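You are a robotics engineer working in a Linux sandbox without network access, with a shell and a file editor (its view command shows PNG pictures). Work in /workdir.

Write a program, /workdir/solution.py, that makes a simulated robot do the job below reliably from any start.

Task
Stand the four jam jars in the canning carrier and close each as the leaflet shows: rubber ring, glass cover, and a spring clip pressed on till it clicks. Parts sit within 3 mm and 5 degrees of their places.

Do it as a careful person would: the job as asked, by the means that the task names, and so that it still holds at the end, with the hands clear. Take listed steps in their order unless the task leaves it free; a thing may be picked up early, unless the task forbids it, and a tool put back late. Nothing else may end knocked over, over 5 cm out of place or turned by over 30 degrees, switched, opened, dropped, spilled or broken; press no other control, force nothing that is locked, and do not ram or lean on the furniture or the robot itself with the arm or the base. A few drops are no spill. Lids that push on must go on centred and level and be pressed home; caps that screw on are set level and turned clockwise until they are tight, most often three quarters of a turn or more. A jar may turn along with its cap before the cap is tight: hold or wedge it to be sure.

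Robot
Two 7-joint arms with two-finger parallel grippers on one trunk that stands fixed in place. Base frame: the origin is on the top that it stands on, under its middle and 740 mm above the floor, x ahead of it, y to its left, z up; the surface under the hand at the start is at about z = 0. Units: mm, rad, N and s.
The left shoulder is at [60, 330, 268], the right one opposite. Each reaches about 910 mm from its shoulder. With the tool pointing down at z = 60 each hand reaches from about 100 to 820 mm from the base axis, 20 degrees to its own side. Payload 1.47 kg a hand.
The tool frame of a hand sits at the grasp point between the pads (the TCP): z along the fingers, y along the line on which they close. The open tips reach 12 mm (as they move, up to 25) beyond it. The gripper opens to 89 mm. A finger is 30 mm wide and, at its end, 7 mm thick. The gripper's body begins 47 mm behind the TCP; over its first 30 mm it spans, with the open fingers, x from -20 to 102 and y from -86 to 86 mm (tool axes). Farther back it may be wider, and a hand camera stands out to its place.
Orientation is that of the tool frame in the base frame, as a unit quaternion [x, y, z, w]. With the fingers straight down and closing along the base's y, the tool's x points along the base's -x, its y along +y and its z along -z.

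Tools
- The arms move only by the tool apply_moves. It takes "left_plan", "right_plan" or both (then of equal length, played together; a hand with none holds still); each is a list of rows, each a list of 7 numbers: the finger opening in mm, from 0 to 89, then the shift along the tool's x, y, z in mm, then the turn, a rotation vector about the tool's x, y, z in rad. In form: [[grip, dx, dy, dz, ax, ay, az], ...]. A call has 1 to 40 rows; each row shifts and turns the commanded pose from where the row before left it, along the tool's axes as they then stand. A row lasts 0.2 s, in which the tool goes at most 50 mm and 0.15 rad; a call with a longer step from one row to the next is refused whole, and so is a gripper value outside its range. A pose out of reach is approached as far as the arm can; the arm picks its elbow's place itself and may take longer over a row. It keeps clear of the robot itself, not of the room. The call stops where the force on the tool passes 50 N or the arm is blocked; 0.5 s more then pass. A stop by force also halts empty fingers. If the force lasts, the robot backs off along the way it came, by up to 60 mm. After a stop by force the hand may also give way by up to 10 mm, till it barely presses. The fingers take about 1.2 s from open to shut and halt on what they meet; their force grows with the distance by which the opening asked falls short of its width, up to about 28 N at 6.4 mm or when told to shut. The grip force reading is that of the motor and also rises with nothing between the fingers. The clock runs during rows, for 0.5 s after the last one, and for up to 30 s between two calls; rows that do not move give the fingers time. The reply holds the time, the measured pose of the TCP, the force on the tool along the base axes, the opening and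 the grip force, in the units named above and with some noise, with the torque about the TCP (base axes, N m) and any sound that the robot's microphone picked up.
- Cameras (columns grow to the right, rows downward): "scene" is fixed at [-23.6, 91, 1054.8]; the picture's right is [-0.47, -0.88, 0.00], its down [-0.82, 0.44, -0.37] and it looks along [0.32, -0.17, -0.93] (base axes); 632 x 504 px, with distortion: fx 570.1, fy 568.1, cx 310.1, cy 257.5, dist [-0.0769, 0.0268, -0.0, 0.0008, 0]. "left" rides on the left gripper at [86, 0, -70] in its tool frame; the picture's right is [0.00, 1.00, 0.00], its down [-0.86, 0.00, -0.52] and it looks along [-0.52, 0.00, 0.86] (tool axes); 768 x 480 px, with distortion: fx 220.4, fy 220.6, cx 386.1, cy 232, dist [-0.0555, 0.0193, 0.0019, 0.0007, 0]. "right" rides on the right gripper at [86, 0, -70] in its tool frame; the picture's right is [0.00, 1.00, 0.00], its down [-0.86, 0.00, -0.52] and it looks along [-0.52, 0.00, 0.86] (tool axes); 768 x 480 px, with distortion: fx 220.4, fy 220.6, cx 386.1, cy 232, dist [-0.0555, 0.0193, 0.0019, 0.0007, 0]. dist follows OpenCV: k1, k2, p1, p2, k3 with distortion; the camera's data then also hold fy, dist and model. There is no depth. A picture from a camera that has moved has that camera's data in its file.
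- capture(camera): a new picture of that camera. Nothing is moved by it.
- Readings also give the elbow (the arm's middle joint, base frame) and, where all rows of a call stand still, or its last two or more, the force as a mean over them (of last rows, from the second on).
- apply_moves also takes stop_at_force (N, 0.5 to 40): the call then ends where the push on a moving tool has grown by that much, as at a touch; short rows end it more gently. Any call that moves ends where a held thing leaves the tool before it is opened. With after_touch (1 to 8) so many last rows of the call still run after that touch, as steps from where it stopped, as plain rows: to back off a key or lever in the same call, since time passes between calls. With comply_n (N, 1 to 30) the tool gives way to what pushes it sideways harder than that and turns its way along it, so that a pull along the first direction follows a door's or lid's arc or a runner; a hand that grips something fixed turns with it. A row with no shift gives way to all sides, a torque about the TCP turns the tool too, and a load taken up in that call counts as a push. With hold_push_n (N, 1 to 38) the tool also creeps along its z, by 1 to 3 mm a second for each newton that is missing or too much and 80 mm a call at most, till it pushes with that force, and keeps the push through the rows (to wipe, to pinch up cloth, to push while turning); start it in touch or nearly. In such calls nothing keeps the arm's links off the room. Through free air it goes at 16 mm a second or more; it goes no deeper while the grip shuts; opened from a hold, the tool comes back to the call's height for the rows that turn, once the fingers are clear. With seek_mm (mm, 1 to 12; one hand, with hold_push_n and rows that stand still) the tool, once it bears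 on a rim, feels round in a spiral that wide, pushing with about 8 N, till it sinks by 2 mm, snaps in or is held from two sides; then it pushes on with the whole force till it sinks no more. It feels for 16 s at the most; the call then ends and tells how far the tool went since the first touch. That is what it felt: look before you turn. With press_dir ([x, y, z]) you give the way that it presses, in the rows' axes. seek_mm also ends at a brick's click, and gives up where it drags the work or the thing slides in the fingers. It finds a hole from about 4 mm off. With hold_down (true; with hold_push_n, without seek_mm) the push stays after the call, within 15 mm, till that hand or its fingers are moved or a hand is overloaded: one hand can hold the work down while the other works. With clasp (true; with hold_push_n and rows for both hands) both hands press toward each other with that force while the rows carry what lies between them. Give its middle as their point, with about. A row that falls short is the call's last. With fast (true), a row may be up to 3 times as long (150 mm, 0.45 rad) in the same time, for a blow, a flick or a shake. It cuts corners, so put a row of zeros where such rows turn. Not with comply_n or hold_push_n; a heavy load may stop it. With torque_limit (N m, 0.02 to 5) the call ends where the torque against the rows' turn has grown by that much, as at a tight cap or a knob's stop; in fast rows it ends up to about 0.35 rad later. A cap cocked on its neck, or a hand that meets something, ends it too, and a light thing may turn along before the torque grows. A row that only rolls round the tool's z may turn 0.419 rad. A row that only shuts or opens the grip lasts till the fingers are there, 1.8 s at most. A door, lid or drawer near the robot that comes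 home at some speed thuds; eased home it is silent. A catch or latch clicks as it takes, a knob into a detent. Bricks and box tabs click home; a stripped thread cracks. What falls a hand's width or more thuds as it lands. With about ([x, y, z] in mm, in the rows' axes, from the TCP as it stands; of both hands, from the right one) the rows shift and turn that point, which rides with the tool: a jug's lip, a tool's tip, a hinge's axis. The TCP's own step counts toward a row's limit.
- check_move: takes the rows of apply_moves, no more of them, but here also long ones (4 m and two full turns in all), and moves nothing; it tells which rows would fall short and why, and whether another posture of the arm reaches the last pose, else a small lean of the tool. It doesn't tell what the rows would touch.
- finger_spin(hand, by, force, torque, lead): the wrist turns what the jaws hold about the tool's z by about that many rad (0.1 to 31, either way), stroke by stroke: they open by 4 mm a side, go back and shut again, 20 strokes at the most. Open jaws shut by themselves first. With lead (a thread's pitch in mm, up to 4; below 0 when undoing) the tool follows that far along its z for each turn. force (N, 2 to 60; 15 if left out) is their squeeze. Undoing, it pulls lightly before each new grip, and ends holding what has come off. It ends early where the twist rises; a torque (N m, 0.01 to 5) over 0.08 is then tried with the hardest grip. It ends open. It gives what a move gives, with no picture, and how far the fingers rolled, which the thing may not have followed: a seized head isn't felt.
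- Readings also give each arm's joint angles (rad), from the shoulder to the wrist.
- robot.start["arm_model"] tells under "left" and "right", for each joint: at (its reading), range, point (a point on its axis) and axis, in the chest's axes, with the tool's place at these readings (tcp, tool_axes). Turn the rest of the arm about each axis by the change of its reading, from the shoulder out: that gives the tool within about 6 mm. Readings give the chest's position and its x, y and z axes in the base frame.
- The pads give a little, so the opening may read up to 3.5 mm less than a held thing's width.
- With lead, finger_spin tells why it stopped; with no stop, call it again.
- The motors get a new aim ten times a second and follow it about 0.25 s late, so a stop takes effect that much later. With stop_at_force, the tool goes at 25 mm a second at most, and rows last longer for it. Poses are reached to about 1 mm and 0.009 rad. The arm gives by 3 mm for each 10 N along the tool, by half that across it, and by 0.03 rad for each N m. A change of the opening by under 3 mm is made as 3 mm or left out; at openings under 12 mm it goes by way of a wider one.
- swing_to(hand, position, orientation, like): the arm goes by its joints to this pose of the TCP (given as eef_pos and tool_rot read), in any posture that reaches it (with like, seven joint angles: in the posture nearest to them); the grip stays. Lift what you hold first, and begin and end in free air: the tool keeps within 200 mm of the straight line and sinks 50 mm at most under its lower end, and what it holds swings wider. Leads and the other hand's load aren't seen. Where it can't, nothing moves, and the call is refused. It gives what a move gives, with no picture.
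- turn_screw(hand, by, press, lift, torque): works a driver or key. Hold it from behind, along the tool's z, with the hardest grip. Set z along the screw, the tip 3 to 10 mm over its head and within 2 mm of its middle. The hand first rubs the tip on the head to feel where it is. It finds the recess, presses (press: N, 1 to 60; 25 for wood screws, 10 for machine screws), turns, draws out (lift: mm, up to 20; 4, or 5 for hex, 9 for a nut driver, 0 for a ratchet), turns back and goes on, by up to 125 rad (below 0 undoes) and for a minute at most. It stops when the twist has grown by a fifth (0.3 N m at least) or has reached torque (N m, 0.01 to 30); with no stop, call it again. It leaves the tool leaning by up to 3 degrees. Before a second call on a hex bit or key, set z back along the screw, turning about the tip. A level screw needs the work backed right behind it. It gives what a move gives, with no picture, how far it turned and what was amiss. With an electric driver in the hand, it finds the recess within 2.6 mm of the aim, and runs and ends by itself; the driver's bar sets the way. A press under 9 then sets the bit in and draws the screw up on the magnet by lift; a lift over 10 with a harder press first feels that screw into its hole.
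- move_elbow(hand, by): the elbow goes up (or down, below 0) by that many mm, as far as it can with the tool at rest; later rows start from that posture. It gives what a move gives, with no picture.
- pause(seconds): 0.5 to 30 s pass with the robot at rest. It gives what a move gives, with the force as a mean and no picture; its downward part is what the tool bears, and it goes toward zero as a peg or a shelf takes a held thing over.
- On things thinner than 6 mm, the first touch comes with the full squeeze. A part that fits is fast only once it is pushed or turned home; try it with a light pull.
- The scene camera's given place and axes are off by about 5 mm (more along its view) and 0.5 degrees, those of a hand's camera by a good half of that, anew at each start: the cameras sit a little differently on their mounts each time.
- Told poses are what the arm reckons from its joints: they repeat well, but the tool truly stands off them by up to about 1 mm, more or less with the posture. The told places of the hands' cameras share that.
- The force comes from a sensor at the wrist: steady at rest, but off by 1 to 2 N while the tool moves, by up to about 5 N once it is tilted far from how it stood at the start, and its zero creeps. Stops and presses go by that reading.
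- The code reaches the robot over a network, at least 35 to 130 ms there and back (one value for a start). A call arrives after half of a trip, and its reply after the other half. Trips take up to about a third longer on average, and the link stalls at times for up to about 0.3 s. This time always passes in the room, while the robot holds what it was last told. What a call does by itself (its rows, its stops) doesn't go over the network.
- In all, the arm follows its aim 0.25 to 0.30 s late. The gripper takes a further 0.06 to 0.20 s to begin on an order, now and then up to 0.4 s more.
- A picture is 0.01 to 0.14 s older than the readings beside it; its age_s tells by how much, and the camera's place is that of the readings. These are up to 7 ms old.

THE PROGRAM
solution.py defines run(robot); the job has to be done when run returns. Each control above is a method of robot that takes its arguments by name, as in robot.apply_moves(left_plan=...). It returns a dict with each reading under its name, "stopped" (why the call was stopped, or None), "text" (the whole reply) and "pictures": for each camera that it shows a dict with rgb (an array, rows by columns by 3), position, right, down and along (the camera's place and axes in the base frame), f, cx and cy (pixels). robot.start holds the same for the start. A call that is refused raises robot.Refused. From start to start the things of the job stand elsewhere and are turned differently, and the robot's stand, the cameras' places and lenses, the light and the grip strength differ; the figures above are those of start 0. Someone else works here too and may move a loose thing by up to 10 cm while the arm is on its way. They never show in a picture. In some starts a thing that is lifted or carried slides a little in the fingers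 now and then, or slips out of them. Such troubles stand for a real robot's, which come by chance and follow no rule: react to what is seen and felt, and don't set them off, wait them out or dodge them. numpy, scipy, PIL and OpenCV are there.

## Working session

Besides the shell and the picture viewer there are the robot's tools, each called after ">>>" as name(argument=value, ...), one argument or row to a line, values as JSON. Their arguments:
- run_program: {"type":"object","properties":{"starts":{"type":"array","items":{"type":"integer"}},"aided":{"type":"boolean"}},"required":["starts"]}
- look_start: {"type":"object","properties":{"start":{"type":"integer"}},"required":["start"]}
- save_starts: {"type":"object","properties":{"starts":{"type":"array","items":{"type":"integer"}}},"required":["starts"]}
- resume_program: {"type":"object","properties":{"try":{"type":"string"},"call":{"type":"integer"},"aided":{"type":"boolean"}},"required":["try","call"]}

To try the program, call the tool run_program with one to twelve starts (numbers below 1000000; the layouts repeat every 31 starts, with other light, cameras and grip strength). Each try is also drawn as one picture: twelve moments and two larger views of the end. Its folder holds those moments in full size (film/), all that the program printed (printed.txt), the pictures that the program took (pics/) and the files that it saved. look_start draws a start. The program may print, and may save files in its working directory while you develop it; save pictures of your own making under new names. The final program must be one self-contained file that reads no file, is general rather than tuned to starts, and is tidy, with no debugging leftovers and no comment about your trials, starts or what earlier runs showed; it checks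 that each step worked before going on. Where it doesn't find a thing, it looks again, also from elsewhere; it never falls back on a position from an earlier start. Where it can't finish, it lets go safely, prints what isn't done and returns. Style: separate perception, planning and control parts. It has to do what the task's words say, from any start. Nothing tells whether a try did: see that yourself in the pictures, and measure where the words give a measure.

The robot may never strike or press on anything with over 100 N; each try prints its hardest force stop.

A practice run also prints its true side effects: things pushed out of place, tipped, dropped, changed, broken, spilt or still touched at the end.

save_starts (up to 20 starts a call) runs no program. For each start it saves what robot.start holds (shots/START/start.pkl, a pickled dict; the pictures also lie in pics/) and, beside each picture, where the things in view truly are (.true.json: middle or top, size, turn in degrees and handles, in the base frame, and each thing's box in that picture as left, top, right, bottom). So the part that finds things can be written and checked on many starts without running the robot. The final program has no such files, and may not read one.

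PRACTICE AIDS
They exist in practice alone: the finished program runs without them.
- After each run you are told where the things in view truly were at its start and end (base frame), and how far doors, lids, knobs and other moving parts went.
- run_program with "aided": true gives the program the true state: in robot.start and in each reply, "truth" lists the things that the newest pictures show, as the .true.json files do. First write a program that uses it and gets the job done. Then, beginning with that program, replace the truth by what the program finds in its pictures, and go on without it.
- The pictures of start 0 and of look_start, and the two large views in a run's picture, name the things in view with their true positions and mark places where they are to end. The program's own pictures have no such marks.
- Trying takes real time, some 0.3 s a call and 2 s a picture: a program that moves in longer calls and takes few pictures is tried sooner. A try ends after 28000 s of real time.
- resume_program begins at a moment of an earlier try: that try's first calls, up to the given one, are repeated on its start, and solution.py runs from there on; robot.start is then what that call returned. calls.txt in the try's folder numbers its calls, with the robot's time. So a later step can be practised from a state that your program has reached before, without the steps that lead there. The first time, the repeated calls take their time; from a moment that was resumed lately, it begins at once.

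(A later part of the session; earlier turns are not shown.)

```bash
cd /workdir && cat src/g_job.py
```

```text
# ======================================================================================
# The job
# ======================================================================================

# Where the left hand goes to look over the bench (x, y, z, turn); the right hand mirrors it.
OVERVIEW = [(380, 90, 330, 175), (380, 290, 330, -150), (380, 290, 330, -90),
            (340, 300, 330, -35), (410, 190, 330, 15), (360, 60, 330, 30)]
CLOSER_LOOKS = [(220, 120, 220, -20), (330, 30, 220, -60), (520, 60, 220, 140), (600, 200, 220, -170),
                (520, 330, 220, -120), (430, 560, 220, -100), (260, 620, 220, -50), (260, 620, 220, 20)]
MOST_MOVES, MOST_TROUBLES, MOST_LOOKS, MOST_RESCUES = 40, 10, 5, 4  # for each kind of part
FARTHEST_FALL = 200
# How far a part may seem to sit from its place, in mm and degrees. A cover that is felt to be home is centred by the
# jar's neck, more exactly than glass can be measured.
GOOD_FIT, FAIR_FIT, COVER_FIT = (2.2, 3.5), (3.0, 5.0), (4.0, 5.0)


class Job:
    def __init__(self, robot):
        self.world = World()
        self.planner = Planner(robot.start, self.world)
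        self.arms = {hand: Arm(robot, hand, self.planner) for hand in HANDS}
        self.misses = []  # spots at which a part was looked for in vain
        self.corrections = 0

    def arm(self, hand):
        """Gets the other arm out of the way, so that this one can work."""
        if self.planner.working != hand:
            self.park(other(hand))
            self.planner.working = hand
        return self.arms[hand]

    def park(self, hand):
        arm = self.arms[hand]
        try:
            arm.travel(*self.planner.parking[hand])
        except Trouble:
            arm.rise(80)
            arm.travel(*self.planner.parking[hand])
        self.planner.rest(hand, arm.posture)

    def hands_in_turn(self):
        return sorted(HANDS, key=lambda hand: hand != self.planner.working)

    # ---- getting to know the bench

    def survey(self, stations):
        views = []
        for hand in self.hands_in_turn():
            arm, side = self.arm(hand), 1 if hand == "left" else -1
            arm.fingers(88)
            for x, y, z, turn in stations:
                poses = [shift(x + more, side * y, z) @ spin(side * turn) @ DOWNWARD for more in (0, 50, -50)]
                views.append(arm.look_from(np.array(poses)))
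        return [view.past(self.world.load()) for view in views if view]

    def calibrate_cameras(self, carrier):
        """Calibrates both cameras on the carrier, which stands near the given pose; tells whether that worked."""
        self.world.carrier = Thing(CARRIER, carrier)
        for hand in self.hands_in_turn():
            for height, turns in ((160, (100, 0, -100)), (130, (-50, 50, 150))):
                pose = calibrate(self.arm(hand).look_around(carrier[:2, 3], height, turns), carrier)
                if pose is not None:
                    carrier = self.world.carrier.pose = pose
                    break
            else:
                return False
        return True

    def get_bearings(self):
        for stations in (OVERVIEW, OVERVIEW + CLOSER_LOOKS, OVERVIEW):
            views = self.survey(stations)
            learn_bench_colour(views)
            self.world.room = find_backdrop(views) or self.world.room
            carrier = spot_carrier(views)
            if carrier is not None and self.calibrate_cameras(carrier):
                self.world.room = find_backdrop(views) or self.world.room
                if not self.find_loose_parts(views):
                    self.find_loose_parts(views + self.survey(CLOSER_LOOKS))
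                return
        raise Trouble("the carrier was not found")

    def take_stock(self, views):
        """Finds all loose parts anew; a missing one is looked for in the carrier, then from nearer by and farther off."""
        for _ in range(MOST_RESCUES):
            if self.find_loose_parts(views, FARTHEST_FALL):
                return
            kind = self.world.step()
            fallen = self.world.unseen(kind) and self.find_fallen(kind)
            if not (fallen and self.rescue(fallen)):
                break
            views = self.survey(OVERVIEW)
        self.find_loose_parts(views + self.survey(CLOSER_LOOKS))

    def is_new(self, part):
        """Whether a part that seems to be there has not been gone for in vain before; a single miss may be chance."""
        return sum(np.linalg.norm(part.middle - spot) < 20 for spot in self.misses) < 2

    def find_loose_parts(self, views, farthest=np.inf):
        """Looks for parts up to a distance from where things have been seen; tells whether all are accounted for."""
        world, chart = self.world, Chart(views, *BENCH)
        world.loose = [part for part in world.loose if part.stack is not None]
        for kind in STEPS:
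            world.on_bench += [thing.middle for thing in world.things()]
            if world.unseen(kind):
                self.gather(chart, kind, farthest)
            if kind is RING and not world.rack:
                world.rack = [Thing(RACK, part.pose @ shift(z=-RACK_TOP)) for part in world.loose
                              if part.kind is RING and part.pose[2, 3] > RACK_TOP / 2]
        world.on_bench += [thing.middle for thing in world.things()]
        return not any(map(world.unseen, STEPS))

    def gather(self, chart, kind, farthest):
        """Notes the loose parts of one kind; where the chart leaves a doubt, a hand goes and looks."""
        world, looked_at = self.world, []

        def is_plausible(part):
            taken = looked_at + [known.middle for known in world.loose if known.kind.name == kind.name]
            return (self.is_new(part) and self.planner.is_free(part) and world.remoteness(part.middle) < farthest
                    and all(np.linalg.norm(part.middle - spot) > 40 for spot in taken))

        for part, sure in find_parts(chart, kind.name, is_plausible, lambda part: world.remoteness(part.middle)):
            spot = part.middle
            if sure or (self.examine(self.arm(self.planner.hand_for(spot)), part) and is_plausible(part)):
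                world.loose.append(part)
            else:
                looked_at.append(spot)
            if not world.unseen(kind) or len(looked_at) == MOST_LOOKS:
                return

    def examine(self, arm, part, views=()):
        """Looks at a part from several sides, and notes how it lies; tells whether it is there at all."""
        views = [*views, *arm.look_around(part.middle, part.pose[2, 3] + part.kind.top + 120, (70, 0, -70))]
        found = identify(views, part) if views else None
        if found:
            (part.kind, part.pose), part.examined = found, True
        else:
            self.misses += [part.middle] * (2 if views else 1)
        return bool(found)

    # ---- taking a part

    def sight(self, arm, part, expected, again=False):
        """Measures a part that the hand is going for; one that lies otherwise than expected calls for a new plan."""
        view = arm.look()
        pose = (refine if again else measure)([view], part.kind, expected)
        if pose is None or (apart(pose, expected) > 4.5 and not part.examined):
            arm.rise(np.clip(140 - arm.aim[2, 3], 0, 80))
            if not part.examined and self.examine(arm, part, [view]):
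                raise Replan(f"a {part.kind.name} is not quite where it was seen")
            self.misses += [part.middle] * part.examined
            raise Trouble(f"a {part.kind.name} is not where it was seen")
        if part.kind is COVER and is_upturned(view, pose):
            part.kind, part.pose = UPTURNED_COVER, pose
            raise Replan("a cover lies upside down")
        return pose

    def pick(self, arm, visit, grip):
        part, pose = visit.target, visit.pose
        arm.fingers(grip.opening)
        arm.travel(visit.hover, visit.posture)
        if part.stack is None:  # a part in the carrier has just been measured from several sides
            pose = self.sight(arm, part, pose)
            arm.descend(shift(z=part.kind.top - grip.floor + 6) @ pose @ grip.hold)
            pose = self.sight(arm, part, pose, again=True)
        over_ring = 2 * (part.kind is COVER and part.stack is not None)
        arm.descend(shift(z=over_ring) @ pose @ grip.hold)
        view = arm.look()
        part.pose = refine([view], part.kind, pose, reach=2, turn=3)
        # The pads centre the part and square it up between them; along them it stays where it is.
        x, _, z, _ = (inv(view.tool) @ part.pose @ grip.hold)[:, 3]
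        if not arm.grasp(part.kind, grip, grip.hold @ shift(-x, 0, -z)):
            self.misses.append(part.middle)
            raise Trouble(f"the fingers missed a {part.kind.name}")
        self.world.loose.remove(part)
        arm.rise(part.kind.hover)
        self.check_hold(arm)

    def check_hold(self, arm):
        """Notes how the part sits in the hand, and gives the view past it."""
        view = arm.look()
        pose = measure_in_hand(view, arm.kind, view.tool @ inv(arm.hold))
        if pose is not None:
            arm.hold = inv(pose) @ view.tool
        return view.past(placed_balls(view.tool @ inv(arm.hold), arm.kind.bulk))

    # ---- putting it down

    def sight_seat(self, views, place):
        """Measures the carrier and what the part is to go on, and gives the part's place as seen from here."""
        past_load = [view.past(self.world.load()) for view in views]
        for thing, seeing in zip([self.world.carrier, *place.stack[-1:]], (past_load, views)):
            pose = measure(seeing, thing.kind, thing.pose, 5, 3)
            if pose is None:
                if thing in place.stack:
                    place.stack.pop()
                raise Trouble(f"the {thing.kind.name} is not where it was seen")
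            thing.pose = pose
        return self.world.seat(place.stack, place.kind).pose

    def put_in_place(self, arm, visit, grip):
        place, kind, views = visit.target, arm.kind, []
        turn = inv(place.pose) @ visit.pose @ grip.let_go
        for height in (kind.rim + 13, kind.rim + 8):
            views.append(self.check_hold(arm))
            seat = self.sight_seat(views, place)
            arm.descend(shift(z=height) @ seat @ turn @ arm.hold)
        if not arm.feel_home(seat @ turn @ arm.hold):
            raise Trouble(f"a {kind.name} did not go home in its place")
        arm.release(grip.opening, kind.hover)
        if kind is CLIP:
            place.stack.append(Thing(kind, seat, stack=place.stack))
        else:
            self.inspect(arm, replace(place, pose=seat))

    def inspect(self, arm, place):
        """Measures a part that has been let go in its place; one that sits badly is noted as still loose."""
        kind, views = place.kind, [arm.look()]
        limits = COVER_FIT if kind is COVER else GOOD_FIT if self.corrections < 4 else FAIR_FIT
        for turns in ((), (70, -70)):
            views += arm.look_around(place.middle, 190, turns)
            pose = measure(views, kind, place.pose, reach=8, turn=15)
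            if pose is not None and np.less(misfit(pose, place.pose), limits).all():
                place.stack.append(Thing(kind, pose, stack=place.stack))
                return
        if pose is None:
            raise Trouble(f"a {kind.name} is not in its place")
        self.world.loose.append(Thing(kind, pose, stack=place.stack))
        self.corrections += 1

    def put_on_bench(self, arm, visit, grip):
        kind = visit.target.kind
        self.check_hold(arm)
        goal = visit.pose @ grip.let_go @ arm.hold
        arm.descend(shift(z=7) @ goal)
        arm.set_down(goal, grip.beyond)
        arm.release(grip.opening, kind.hover)
        self.world.loose.append(replace(visit.target, pose=refine([arm.look()], kind, visit.pose), cost=0))

    # ---- getting out of trouble

    def free_hand(self, move):
        """Gets the working hand clear; tells whether it held a part and could put that down on the bench."""
        arm = self.arms[self.planner.working]
        if arm.kind:
            try:
                visit = self.planner.way_back(move)
                arm.rise(np.clip(max(move.pick.hover[2, 3], move.place.hover[2, 3]) - arm.aim[2, 3], 0, arm.kind.hover))
                arm.travel(visit.hover, visit.posture)
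                self.put_on_bench(arm, visit, replace(move.grip, let_go=np.eye(4)))
                return True
            except Trouble:
                arm.put_down_here()
        arm.release(max(arm.opening, move.grip.opening), np.clip(150 - arm.aim[2, 3], 0, 110))
        return False

    def check_carrier(self, arm, overview):
        """Measures the carrier anew, also if it has been moved."""
        for guess in (self.world.carrier.pose, spot_carrier(overview)):
            if guess is not None:
                guess = shift(*guess[:3, 3]) @ spin(heading(self.world.carrier.pose))
                views = arm.look_around(guess[:2, 3], 190, (70, -70))
                pose = locate_carrier([view.past(self.world.load()) for view in views], guess)
                if pose is not None:
                    self.world.move_carrier(pose)
                    return

    def search_places(self, arm, kind):
        """Looks whether a part has got to one of the open places; it is then taken up again and put there properly."""
        self.world.loose = [part for part in self.world.loose if part.stack is None]
        for place in self.world.open_places(kind):
            pose = find_in_place(arm.look_around(place.middle, 190, (-70, 70)), place)
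            if pose is not None and self.is_new(place):
                self.world.loose.append(replace(place, pose=pose))

    def find_fallen(self, kind):
        """A part of this kind that has fallen into the carrier or against it, or None."""
        carrier = self.world.carrier
        arm = self.arm(self.planner.hand_for(carrier.middle))
        views = [view.past(self.world.load()) for side in range(0, 360, 90) if kind in WIRES
                 for view in arm.look_around((carrier.pose @ spin(side) @ shift(55))[:2, 3], 175, (70, -70))]
        return find_stray(views, kind, self.world) if views else None

    def rescue(self, part):
        """Tries to get a part that no usual grip can take out on to the open bench; tells whether there was a way to try."""
        kind, pose, move = part.kind, part.pose, self.planner.rescue(part)
        if move is None:
            return False
        arm, grip, opening = self.arm(move.hand), move.grip, move.grip.opening
        with contextlib.suppress(Trouble):
            arm.fingers(opening)
            arm.travel(move.pick.hover, move.pick.posture)
            for tool in (move.pick.hover @ shift(z=-35), pose @ grip.hold @ shift(z=-35), pose @ grip.hold):
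                arm.descend(tool)
            if arm.grasp(kind, grip, grip.hold) and not arm.glide(move.pick.hover, 5, touch=10):
                arm.travel(move.place.hover, move.place.posture)
                arm.put_down_here()
                opening = max(opening, 50)
        self.planner.shun(move.hand, move.pick.hover)
        arm.release(opening, 0)
        arm.glide(arm.aim @ shift(z=-35))
        arm.rise(max(0, 150 - arm.aim[2, 3]))
        return True

    def dislodge(self, kind):
        """Rescues the parts for which there is no move; one that is out of reach altogether may be no part at all."""
        for part in [part for part in self.world.loose if part.kind.name == kind.name]:
            self.world.loose.remove(part)
            if not (kind in PINCHES and self.rescue(Thing(kind, part.pose @ AS_IT_STANDS.get(part.kind, np.eye(4))))):
                self.misses += [part.middle] * 2

    def recover(self, move):
        """Looks at everything anew; at the carrier too if the hand had got as far as that."""
        at_carrier = apart(self.arms[self.planner.working].pose, self.world.carrier.pose) < 150
        put_back = self.free_hand(move)
        views = self.survey(OVERVIEW)
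        if at_carrier:
            kind = self.world.step()
            self.check_carrier(self.arm(move.hand), views)
            if not put_back or kind.name != move.pick.target.kind.name:
                self.search_places(self.arm(move.hand), kind)
        self.take_stock(views)

    # ---- the steps

    def next_move(self, kind):
        move = None if any(self.world.stacks) else self.planner.early_move()
        for attempt in range(4):
            if attempt > 1:
                self.dislodge(kind)
            if attempt:
                self.planner.shunned.clear()
                self.take_stock(self.survey(OVERVIEW))
            move = move or self.planner.next_move(*self.world.work_for(kind))
            if move:
                return move
        raise Trouble(f"no {kind.name} was found that can be brought to its place")

    def carry_out(self, move):
        arm = self.arm(move.hand)
        if not self.planner.can_carry(move):
            raise Replan("there is no free way for the part")
        self.pick(arm, move.pick, move.grip)
        arm.travel(move.place.hover, move.place.posture)
        put = self.put_on_bench if move.place.target.stack is None else self.put_in_place
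        put(arm, move.place, move.grip)
        self.planner.shunned.clear()

    def fill(self, kind):
        """Puts a part of this kind in each of the four places; an earlier part that has come off is put back first."""
        troubles, self.misses = 0, []
        for _ in range(MOST_MOVES):
            move = self.next_move(self.world.step())
            try:
                self.carry_out(move)
            except Replan:
                self.free_hand(move)
            except Trouble:
                troubles += 1
                self.recover(move)
                if troubles == MOST_TROUBLES:
                    raise
            if not self.world.missing(kind):
                return
        raise Trouble(f"the {kind.name}s took too many moves")

    def true_up(self):
        """Pressing on the clips may have jolted a ring round; its jar is then turned half of that back, by its clip."""
        world = self.world
        views = self.arm(self.planner.working).look_around(world.carrier.middle, 175, (100, 30, -30, -100))
        for stack in world.stacks:
            _, ring, _, clip = stack
            place = world.seat(stack, RING).pose
            askew = wrap(heading(measure_tab(views, ring.pose)) - heading(place))
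            move = abs(askew) > FAIR_FIT[1] - 2 and cheapest(self.planner.moves([clip], [clip]))
            if move:
                arm = self.arm(move.hand)
                arm.fingers(move.grip.opening)
                arm.travel(move.pick.hover, move.pick.posture)
                arm.descend(shift(z=0.5) @ move.pick.pose @ move.grip.hold)
                arm.fingers(move.grip.width - 5)
                arm.glide(arm.aim @ spin(np.clip(askew / 2, -3.5, 3.5)))
                arm.release(move.grip.opening, CLIP.hover)

    def work(self):
        self.get_bearings()
        for kind in STEPS:
            if kind is RING:
                self.planner.choose_tab_turn()
            self.fill(kind)
        self.true_up()

    def withdraw(self):
        try:
            self.park(self.planner.working)
        except Trouble:
            self.arms[self.planner.working].rise(60)


def run(robot):
    job = Job(robot)
    try:
        job.work()
    except Trouble as trouble:
        missing = ", ".join(f"{job.world.missing(kind)} of the {kind.name}s" for kind in STEPS if job.world.missing(kind))
        print(f"Not done, because {trouble}. Not in place: {missing or 'nothing'}.")
    job.withdraw()
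```

```bash
cd /workdir && cat src/e_planning.py
```

```text
# ======================================================================================
# Planning
# ======================================================================================

TRANSIT_MARGIN = 15


class World:
    """What is known to stand on the bench, and how far a ball is from it."""

    def __init__(self):
        self.room = None
        self.carrier = None
        self.rack = []
        self.loose = []
        self.stacks = [[] for _ in POCKETS]
        self.on_bench = []  # spots that are known to lie on the bench
        self.tab_turn = 90

    def missing(self, kind):
        """How many places in the carrier still lack a part of this kind."""
        return sum(len(stack) <= STEPS.index(kind) for stack in self.stacks)

    def step(self):
        """The kind of part whose turn it is, or None when all are in their places."""
        return next(filter(self.missing, STEPS), None)

    def unseen(self, kind):
        """How many parts of this kind are neither in the carrier nor known to lie on the bench."""
        return self.missing(kind) - sum(part.kind.name == kind.name for part in self.loose)

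    def remoteness(self, spots):
        """How far spots lie outside the part of the bench on which things have been seen."""
        sides = ConvexHull(self.on_bench).equations
        return np.maximum(0, (spots @ sides[:, :2].T + sides[:, 2]).max(-1))

    def after(self, step):
        """The world as it will be when the steps up to this one are done, without the loose parts."""
        later = copy.copy(self)
        later.loose, later.stacks = [], [[] for _ in POCKETS]
        for kind, stack in itertools.product(STEPS[:STEPS.index(step) + 1], later.stacks):
            stack.append(later.seat(stack, kind))
        return later

    def seat(self, stack, kind):
        """The place of a part: clips run from handle to handle, and all tabs point to one side of that."""
        pocket = self.carrier.pose @ shift(*POCKETS[[own is stack for own in self.stacks].index(True)])
        spot = (stack[-1].pose if stack else pocket)[:2, 3]
        if kind is not RING:  # a ring has to follow its jar; other parts do not let the play of those under them add up
            spot = (spot + pocket[:2, 3]) / 2
        return Thing(kind, shift(*spot, kind.seat) @ spin(heading(pocket) + self.tab_turn), stack=stack)

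    def open_places(self, kind):
        return [self.seat(stack, kind) for stack in self.stacks if len(stack) == STEPS.index(kind)]

    def work_for(self, kind):
        """The parts of this kind that are to be moved next, and the places that they may go to."""
        parts = [part for part in self.loose if part.kind.name == kind.name]
        for part in parts:
            if part.stack is not None:
                return [part], [self.seat(part.stack, kind)]
        seats = self.open_places(kind)
        # A ring whose tab points at the next jar goes on before that jar's own ring is in the fingers' way.
        inward = [seat for seat in seats if apart(seat.pose @ shift(-42), self.carrier.pose) < 60]
        return parts, inward if kind is RING and inward else seats

    def load(self):
        """Balls that wrap what stands in the carrier."""
        return np.vstack([NO_BALLS] + [placed_balls(part.pose, part.kind.bulk) for part in sum(self.stacks, [])])

    def move_carrier(self, pose):
        for part in sum(self.stacks, []):
            part.pose = pose @ inv(self.carrier.pose) @ part.pose
        self.carrier.pose = pose

    def things(self):
        return [self.carrier] * (self.carrier is not None) + self.rack + self.loose + sum(self.stacks, [])

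    def posts(self, without=()):
        posts = [np.zeros((0, 4))]
        for thing in self.things():
            if thing not in without:
                own = np.array(thing.kind.posts, float)
                placed = carry(thing.pose, own[:, [0, 1, 3]])
                posts.append(np.c_[placed[:, :2], own[:, 2], placed[:, 2]])
        return np.vstack(posts)

    def gaps(self, balls, without=()):
        """For each set of balls, its least distance from the things and the room."""
        gaps = np.full(balls.shape[:2], np.inf) if self.room is None else self.room.gaps(balls) - 5
        low = balls[..., 2] - balls[..., 3] < 150
        posts, near = self.posts(without), balls[low]
        if len(posts) and len(near):
            beside = np.hypot(near[:, :1] - posts[:, 0], near[:, 1:2] - posts[:, 1]) - posts[:, 2]
            above = near[:, 2:3] - posts[:, 3]
            distance = np.where((beside > 0) & (above > 0), np.hypot(beside, above), np.maximum(beside, above))
            gaps[low] = np.minimum(gaps[low], distance.min(1) - near[:, 3])
        return gaps.min(1)


def load_balls(kind, hold):
    """The balls of a held part, if any, in the tool's frame."""
    return NO_BALLS if kind is None else placed_balls(inv(hold), kind.bulk)


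@dataclass
class Visit:
    """The hand stops over a thing or a place and goes straight down to it."""
    target: Thing
    pose: np.ndarray  # the part's pose, turned as the hand needs it
    hover: np.ndarray
    posture: np.ndarray
    cost: float


@dataclass
class Move:
    hand: str
    grip: Grip
    pick: Visit
    place: Visit
    cost: float


def cheapest(options):
    return min((option for option in options if option is not None), key=lambda option: option.cost, default=None)


def shortest_path(nodes, is_free):
    """The numbers of the nodes on the shortest way from the first to the second, or None."""
    queue, done = [(0.0, 0.0, [0])], set()
    while queue:
        _, length, path = heapq.heappop(queue)
        if path[-1] in done or (len(path) > 1 and not is_free(*path[-2:])):
            continue
        if path[-1] == 1:
            return path
        done.add(path[-1])
        lengths = length + 0.3 + np.linalg.norm(nodes - nodes[path[-1]], axis=1)
        for node in set(range(len(nodes))) - done:
            heapq.heappush(queue, (lengths[node] + np.linalg.norm(nodes[node] - nodes[1]), lengths[node], path + [node]))
    return None


class Planner:
    """Chooses hands, grips and ways. One arm works at a time while the other is parked."""

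    def __init__(self, start, world):
        self.world = world
        self.chains = {hand: Chain(start, hand) for hand in HANDS}
        self.keep_out = np.vstack([chain.keep_out() for chain in self.chains.values()])
        self.shunned = []
        self.working = None
        self.parking, self.resting = {}, {}
        for hand, chain in self.chains.items():
            # Turned inward, a parked arm takes its shoulder's motor out of the other hand's way.
            inward = -55 * np.sign(chain.shoulder[1])
            pose = shift(*chain.shoulder[:2], 590) @ spin(inward) @ shift(220) @ spin(-inward) @ DOWNWARD
            self.parking[hand] = pose, chain.solve(pose[None])[0][0]
            self.rest(hand, np.array(start[f"{hand}_joint angles"]))
            world.on_bench.append(chain.shoulder[:2])
        world.room = Fence(np.vstack(list(self.resting.values())))

    def rest(self, hand, posture):
        """Notes how an arm stands while the other one works."""
        chain = self.chains[hand]
        tool, points, axes = chain.forward(posture[None])
        self.resting[hand] = np.vstack([chain.link_balls(points, axes)[0], chain.column_balls(),
                                        placed_balls(tool[0], hand_balls(80))])

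    def robot_balls(self, hand, posture, tool, opening):
        """The balls of the whole robot while this hand works."""
        chain = self.chains[hand]
        return np.vstack([chain.link_balls(*chain.forward(posture[None])[1:])[0], chain.column_balls(),
                          placed_balls(tool, hand_balls(opening)), self.resting[other(hand)], POLE])

    def leeway(self, hand, postures, opening):
        """For each posture, how much nearer to the columns the arm would let itself come; it reckons with a slim hand."""
        chain = self.chains[hand]
        tool, points, axes = chain.forward(postures)
        return np.minimum(ball_gaps(placed_balls(tool, hand_balls(opening) * [1, 1, 1, 0.6]), self.keep_out),
                          ball_gaps(chain.link_balls(points, axes)[:, 7:], chain.column_balls()) - 17)

    def gaps(self, hand, postures, opening, load=NO_BALLS, without=(), on_bench=False):
        """For each posture, the least distance of arm, hand and load from anything else."""
        chain, balls = self.chains[hand], np.vstack([hand_balls(opening), load])
        tool, points, axes = chain.forward(postures)
        own, links = placed_balls(tool, balls), chain.link_balls(points, axes)
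        body = np.concatenate([own, links], 1)
        over_bench = own[..., 2] - own[..., 3] + np.where(on_bench & (balls[:, 3] < 10), TRANSIT_MARGIN, 0)
        return np.min([self.world.gaps(body, without), over_bench.min(1), self.leeway(hand, postures, opening),
                       ball_gaps(body, np.vstack([POLE, self.resting[other(hand)]])) - 5,
                       ball_gaps(own, chain.column_balls()), ball_gaps(own, links[:, :4])], 0)

    def shun(self, hand, pose):
        """Rules out a pose that has not worked out, and those near it."""
        self.shunned.append((hand, pose))

    def effort(self, hand, poses, postures, gaps, opening):
        effort = (np.abs(postures) @ [0, 0, 1.5, 0, 0.5, 0, 0.3] + 4 * np.maximum(0, 1 - postures[:, 3])
                  + 3 * np.maximum(0, np.abs(postures[:, 6]) - 2.6)
                  + np.maximum(0, 25 - gaps) / 8 + np.maximum(0, 4 - gaps)
                  + np.maximum(0, 28 - self.leeway(hand, postures, opening)) / 3)
        for pose in (pose for shunning, pose in self.shunned if shunning == hand):
            unlike = np.abs(poses - pose)
            effort[(unlike[:, :3, :3].max((1, 2)) < 0.2) & (unlike[:, :3, 3].max(1) < 25)] = np.inf
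        return effort

    def viewpoint(self, hand, poses, opening):
        """One of the poses that the hand can go to, the earlier the better, and its posture; or None."""
        postures, good = self.chains[hand].solve(poses)
        gaps = self.gaps(hand, postures, opening)
        effort = np.where(good & (gaps > TRANSIT_MARGIN), self.effort(hand, poses, postures, gaps, opening), np.inf)
        best = (effort + np.arange(len(poses))).argmin()
        return (poses[best], postures[best]) if np.isfinite(effort[best]) else None

    def vantages(self, hand, spot, height, turn):
        """Poses for a look at a spot from near by; the turn counts from the way that the arm points."""
        shoulder = self.chains[hand].shoulder[:2]
        distance, bearing = np.linalg.norm(spot - shoulder), np.degrees(np.arctan2(*(spot - shoulder)[::-1]))
        return np.array([shift(*shoulder, height) @ spin(bearing) @ shift(out) @ spin(turn + more) @ shift(-45) @ DOWNWARD
                         for more in (0, -0.3 * turn) for out in
                         np.clip(distance, 330, 640) - np.sign(distance - 400) * np.array([0, 50, 100, 150])])

    def hand_for(self, spot):
        """The hand that can best have a look at a spot."""
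        return min(HANDS, key=lambda hand: abs(np.linalg.norm(spot - self.chains[hand].shoulder[:2]) - 430)
                   + 100 * (hand != self.working))

    def is_free(self, part):
        """Whether a loose part could really stand where one seems to be."""
        ball = np.array([[[*part.middle, part.pose[2, 3] + 8, 1]]])
        body = np.vstack([POLE] + [chain.column_balls() for chain in self.chains.values()])
        reach = min(np.linalg.norm(part.middle - chain.shoulder[:2]) for chain in self.chains.values())
        return reach < 860 and self.world.gaps(ball)[0] > 3 and ball_gaps(ball, body)[0] > 20

    def visits(self, hand, targets, grip, hold):
        """For each target, the best way for this hand to get there with this grip, or None."""
        visits = [None] * len(targets)
        for index, target in enumerate(targets):
            kind, chain = target.kind, self.chains[hand]
            poses = np.array([target.pose @ spin(turn) for turn in kind.turns])
            contacts = poses @ hold
            hovers = shift(z=kind.hover) @ contacts
            wrists = contacts[:, :3, 3] - WRIST_BEHIND * contacts[:, :3, 2]
            near = ((np.linalg.norm(wrists - chain.shoulder, axis=1) < 730)
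                    & (carry(contacts, grip.corners)[..., 2].min(1) > -0.5))
            if not near.any():
                continue
            low, good = chain.solve(contacts)
            good &= near
            if not good.any():
                continue
            poses, hovers, low = poses[good], hovers[good], low[good]
            high, good = chain.solve(hovers, low)
            without = [target] + [part for part in self.world.things() if part.stack is not None
                                  and apart(part.pose, target.pose) < 20]
            low_gaps = np.min([self.gaps(hand, postures, opening, without=without, on_bench=True) for postures, opening
                               in ((low, grip.width), (low, grip.opening), ((low + high) / 2, grip.opening))], 0)
            high_gaps = self.gaps(hand, high, grip.opening, load_balls(kind, hold), without)
            good &= (low_gaps > -grip.overlap) & (high_gaps > 3) & (np.abs(high - low).max(1) < 1.2)
            effort = np.where(good, self.effort(hand, hovers, high, np.minimum(low_gaps, high_gaps), grip.opening), np.inf)
            best = effort.argmin()
            if np.isfinite(effort[best]):
                visits[index] = Visit(target, poses[best], hovers[best], high[best], effort[best] + target.cost)
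        return visits

    def moves(self, things, places, righting=False):
        """For each thing, the best move that takes it to one of the places, or None."""
        best = [None] * len(things)
        if not things or not places:
            return best
        for grip in (RIGHTING_GRIPS if righting else GRIPS)[things[0].kind]:
            for hand in HANDS if grip.final or places[0].stack is None else ():
                wanted = [index for index, move in enumerate(best) if move is None or move.cost > grip.cost + 2]
                picks = self.visits(hand, [things[index] for index in wanted], grip, grip.hold)
                if not any(picks):
                    continue
                place = cheapest(self.visits(hand, places, grip, grip.let_go @ grip.hold))
                for index, pick in zip(wanted, picks):
                    if pick and place:
                        cost = grip.cost + pick.cost + place.cost + (hand != self.working)
                        best[index] = cheapest([best[index], Move(hand, grip, pick, place, cost)])
        return best

    def free_spots(self, count=12):
        """Bare places on the bench, spread over the part that the arms reach best."""
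        spots = np.array([(x, y) for x in range(160, 680, 15) for y in range(-660, 661, 15)], float)
        balls = np.c_[spots, np.zeros((len(spots), 2))][:, None]
        room = np.minimum(self.world.gaps(balls), 100 - 3 * self.world.remoteness(spots))
        reach = [np.abs(np.hypot(*(spots - chain.shoulder[:2]).T) - 450) for chain in self.chains.values()]
        merit = np.where(room > 55, room - 0.25 * np.min(reach, 0) - 0.05 * np.max(reach, 0), -np.inf)
        chosen = []
        while len(chosen) < count and np.isfinite(merit.max()):
            chosen.append(spots[merit.argmax()])
            merit[np.hypot(*(spots - chosen[-1]).T) < 90] = -np.inf
        return chosen

    def bench_places(self, kind):
        turns = (0,) if kind.turns == ANY_TURN else range(0, 360 // len(kind.turns), 30)
        return [Thing(kind, shift(*spot) @ spin(turn)) for spot in self.free_spots() for turn in turns]

    def stopovers(self, kind, places, righting=False):
        """Places on the bench from which a part could be taken on to one of the given places."""
        stops = self.bench_places(kind)
        onward = self.moves(stops, places, righting)
        return [replace(stop, cost=move.cost) for stop, move in zip(stops, onward) if move]

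    def way_back(self, move):
        """Where to put down the part of a move that cannot be finished: where it was, unless that was in the carrier."""
        part = move.pick.target
        places = [] if part.stack is None else self.bench_places(part.kind)
        return cheapest(self.visits(move.hand, places, move.grip, move.grip.hold)) or replace(move.pick, pose=part.pose)

    def next_move(self, things, places):
        """The next move that brings one of the things to one of the places, or nearer to it."""
        def those(kind):
            return [thing for thing in things if thing.kind is kind]

        kind, righting = places[0].kind, False
        move = cheapest(self.moves(those(kind), places))
        while things and not move:
            places = self.stopovers(kind, places, righting)
            move = (cheapest(self.moves(those(kind), places))
                    or cheapest(self.moves(those(RIGHTED_FROM.get(kind)), places, righting=True)))
            things = [thing for thing in things if thing.kind is not kind]
            kind, righting = RIGHTED_FROM.get(kind), True
        return move

    def early_move(self):
        """A move that takes a part out into the open before the filled carrier stands in the hands' way; or None."""
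        for step, part in itertools.product(STEPS[1:], self.world.loose):
            if part.kind.name == step.name:
                later = copy.copy(self)
                later.world = self.world.after(step)
                if not any(later.visits(hand, [part], grip, grip.hold)[0] for grip in GRIPS[part.kind] for hand in HANDS):
                    move = cheapest(self.moves([part], self.bench_places(part.kind)))
                    if move:
                        return move
        return None

    def pinches(self, part):
        """The grips on a part that lies any way round in which the fingers touch nothing else, the best first."""
        ways, costs = map(np.array, zip(*[
            (pitch(turn) @ roll(lean) @ spin(twist) @ shift(across, 0, depth),
             abs(across) / 6 + (10 - depth) / 2 + (abs(lean) + abs(twist)) / 6)
            for turn, across, depth in itertools.product(range(0, 360, 15), (0, -10, 10), (6, 10))
            for lean, twist in itertools.product((0, -9, 9), repeat=2)]))
        found = []
        for width, frame in ((width, frame) for width, frames in PINCHES[part.kind].items() for frame in frames):
            opening, holds = max(width + 10, 16), frame @ ways @ shift(z=-tip_reach(width))
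            x, y, z = np.moveaxis(carry(inv(holds), WIRES[part.kind]), -1, 0)
            back = tip_reach(width) + 2 - z
            in_the_way = ((np.abs(x) < FINGER_HALF_WIDTH + 2) & (back > 0)
                          & (np.abs(y) > width / 2 + 4) & (np.abs(y) < opening / 2 + 9 + 0.4 * back))
            options = np.flatnonzero(((part.pose @ holds)[:, 2, 2] < -0.5) & ~in_the_way.any(1))
            room = np.full(len(options), np.inf)
            for retreat in (0, 36, 12, 24):
                balls = placed_balls(part.pose @ holds[options] @ shift(z=-retreat), hand_balls(opening))
                room = np.min([room, self.world.gaps(balls, [part]) + 2, (balls[..., 2] - balls[..., 3]).min(1)], 0)
                options, room = options[room > 0], room[room > 0]
            lean = 1 + (part.pose @ holds[options])[:, 2, 2]
            found += [Grip(holds[option] @ spin(side), width, opening, cost, overlap=3) for side in (0, 180) for option, cost
                      in zip(options, costs[options] + np.maximum(0, 8 - room) + 6 * lean + 2 * (width < 6))]
        return sorted(found, key=lambda grip: grip.cost)

    def rescue(self, part):
        """A move that takes a part that lies any way round to the open bench, to be let go at a slant; or None."""
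        lifted = replace(part, kind=replace(part.kind, turns=(0,), hover=max(50, 140 - part.pose[2, 3])))
        places, flat = self.bench_places(part.kind), 0 if part.kind is CLIP else 2  # the axis that is to end upright
        slants = [shift(z=55) @ DOWNWARD @ tip(angle) for tip in (roll, pitch) for angle in (-35, 0, 35)]
        for grip in self.pinches(part)[:150]:
            slants.sort(key=lambda tool: -abs((tool @ inv(grip.hold))[2, flat]))
            for hand in sorted(HANDS, key=lambda hand: hand != self.working):
                pick = self.visits(hand, [lifted], grip, grip.hold)[0]
                for slant in slants if pick else ():
                    place = cheapest(self.visits(hand, places, grip, slant))
                    if place:
                        return Move(hand, grip, pick, place, grip.cost)
        return None

    def choose_tab_turn(self):
        """Either side of the carrier will do for the tabs; takes the one that the hands reach best."""
        def effort(turn):
            self.world.tab_turn = turn
            seats = [self.world.seat(stack, RING) for stack in self.world.stacks]
            moves = [cheapest(self.moves(rings, [seat])) for seat in seats]
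            visits = [cheapest(self.visits(hand, [seat], grip, grip.let_go @ grip.hold)[0]
                               for hand in HANDS for grip in GRIPS[RING] if grip.final)
                      for seat in seats]
            return sum(move.cost if move else 25 + visit.cost if visit else 200 for move, visit in zip(moves, visits))

        rings = [thing for thing in self.world.loose if thing.kind is RING]
        self.world.tab_turn = min((90, 270), key=effort)

    def vias(self, hand, start, goal, upright):
        """Two lots of postures that a way may lead through: over its ends, and scattered along it."""
        chain = self.chains[hand]
        ends = chain.forward(np.array([start, goal]))[0]
        outward = ends[:, :2, 3] - chain.shoulder[:2]
        inward = outward * (380 / np.linalg.norm(outward, axis=1, keepdims=True) - 1)
        over = [(shift(*(share * way), rise) @ pose, posture) for pose, posture, way in zip(ends, (start, goal), inward)
                for share in (0, 0.5, 1) for rise in (0, 35, 80, 150, 250) if share or rise]
        yield chain.solve(*map(np.array, zip(*over)))
        seeds, dice = np.linspace(start, goal, 60), np.random.default_rng(0)
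        poses = chain.forward(seeds)[0]
        poses[:, :2, 3] += dice.normal(0, 70, (len(seeds), 2))
        poses[:, 2, 3] = ends[:, 2, 3].min() + dice.uniform(0, 220, len(seeds))
        if upright is not None:
            poses[:, :3, :3] = Rotation.from_rotvec(np.cross(poses[:, :3, :3] @ upright, (0, 0, 1))).as_matrix() @ poses[:, :3, :3]
        yield chain.solve(poses, seeds)

    def route(self, hand, start, goal, opening, kind=None, hold=None):
        """Postures from the start to the goal between which the arm can swing freely, or None. A jar stays upright."""
        chain, nodes = self.chains[hand], np.array([start, goal])
        gaps = functools.partial(self.gaps, hand, opening=opening, load=load_balls(kind, hold))
        upright = hold[2, :3] if kind is JAR else None
        ends, end_gaps = chain.forward(nodes)[0], gaps(nodes)

        @functools.cache
        def is_free(first, second):
            a, b = nodes[first], nodes[second]
            postures = np.linspace(a, b, int(np.max(np.abs(b - a) / [.04, .04, .05, .05, .06, .06, .15])) + 3)
            tool = chain.forward(postures)[0]
            from_ends = np.linalg.norm(tool[:, None, :3, 3] - ends[:, :3, 3], axis=2)
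            needed = np.minimum(TRANSIT_MARGIN, (end_gaps - 1 + 0.1 * from_ends).min(1))
            return ((upright is None or (tool[:, 2, :3] @ upright > 0.93).all())
                    and all((gaps(postures[part]) >= needed[part]).all() for part in (slice(2, None, 6), slice(None))))

        for postures, good in self.vias(hand, start, goal, upright):
            nodes = np.vstack([nodes, postures[good & (gaps(postures) > TRANSIT_MARGIN)]])
            path = shortest_path(nodes * [1, 1, 1, 1, 0.5, 0.5, 0.3], is_free)
            if path:
                return nodes[path]
        return None

    def can_carry(self, move):
        """Whether there is a way from the one end of a move to the other; if not, both are shunned."""
        pick, place, grip = move.pick, move.place, move.grip
        if self.route(move.hand, pick.posture, place.posture, grip.width, pick.target.kind, grip.hold) is not None:
            return True
        self.shun(move.hand, pick.hover)
        self.shun(move.hand, place.hover)
        return False
```

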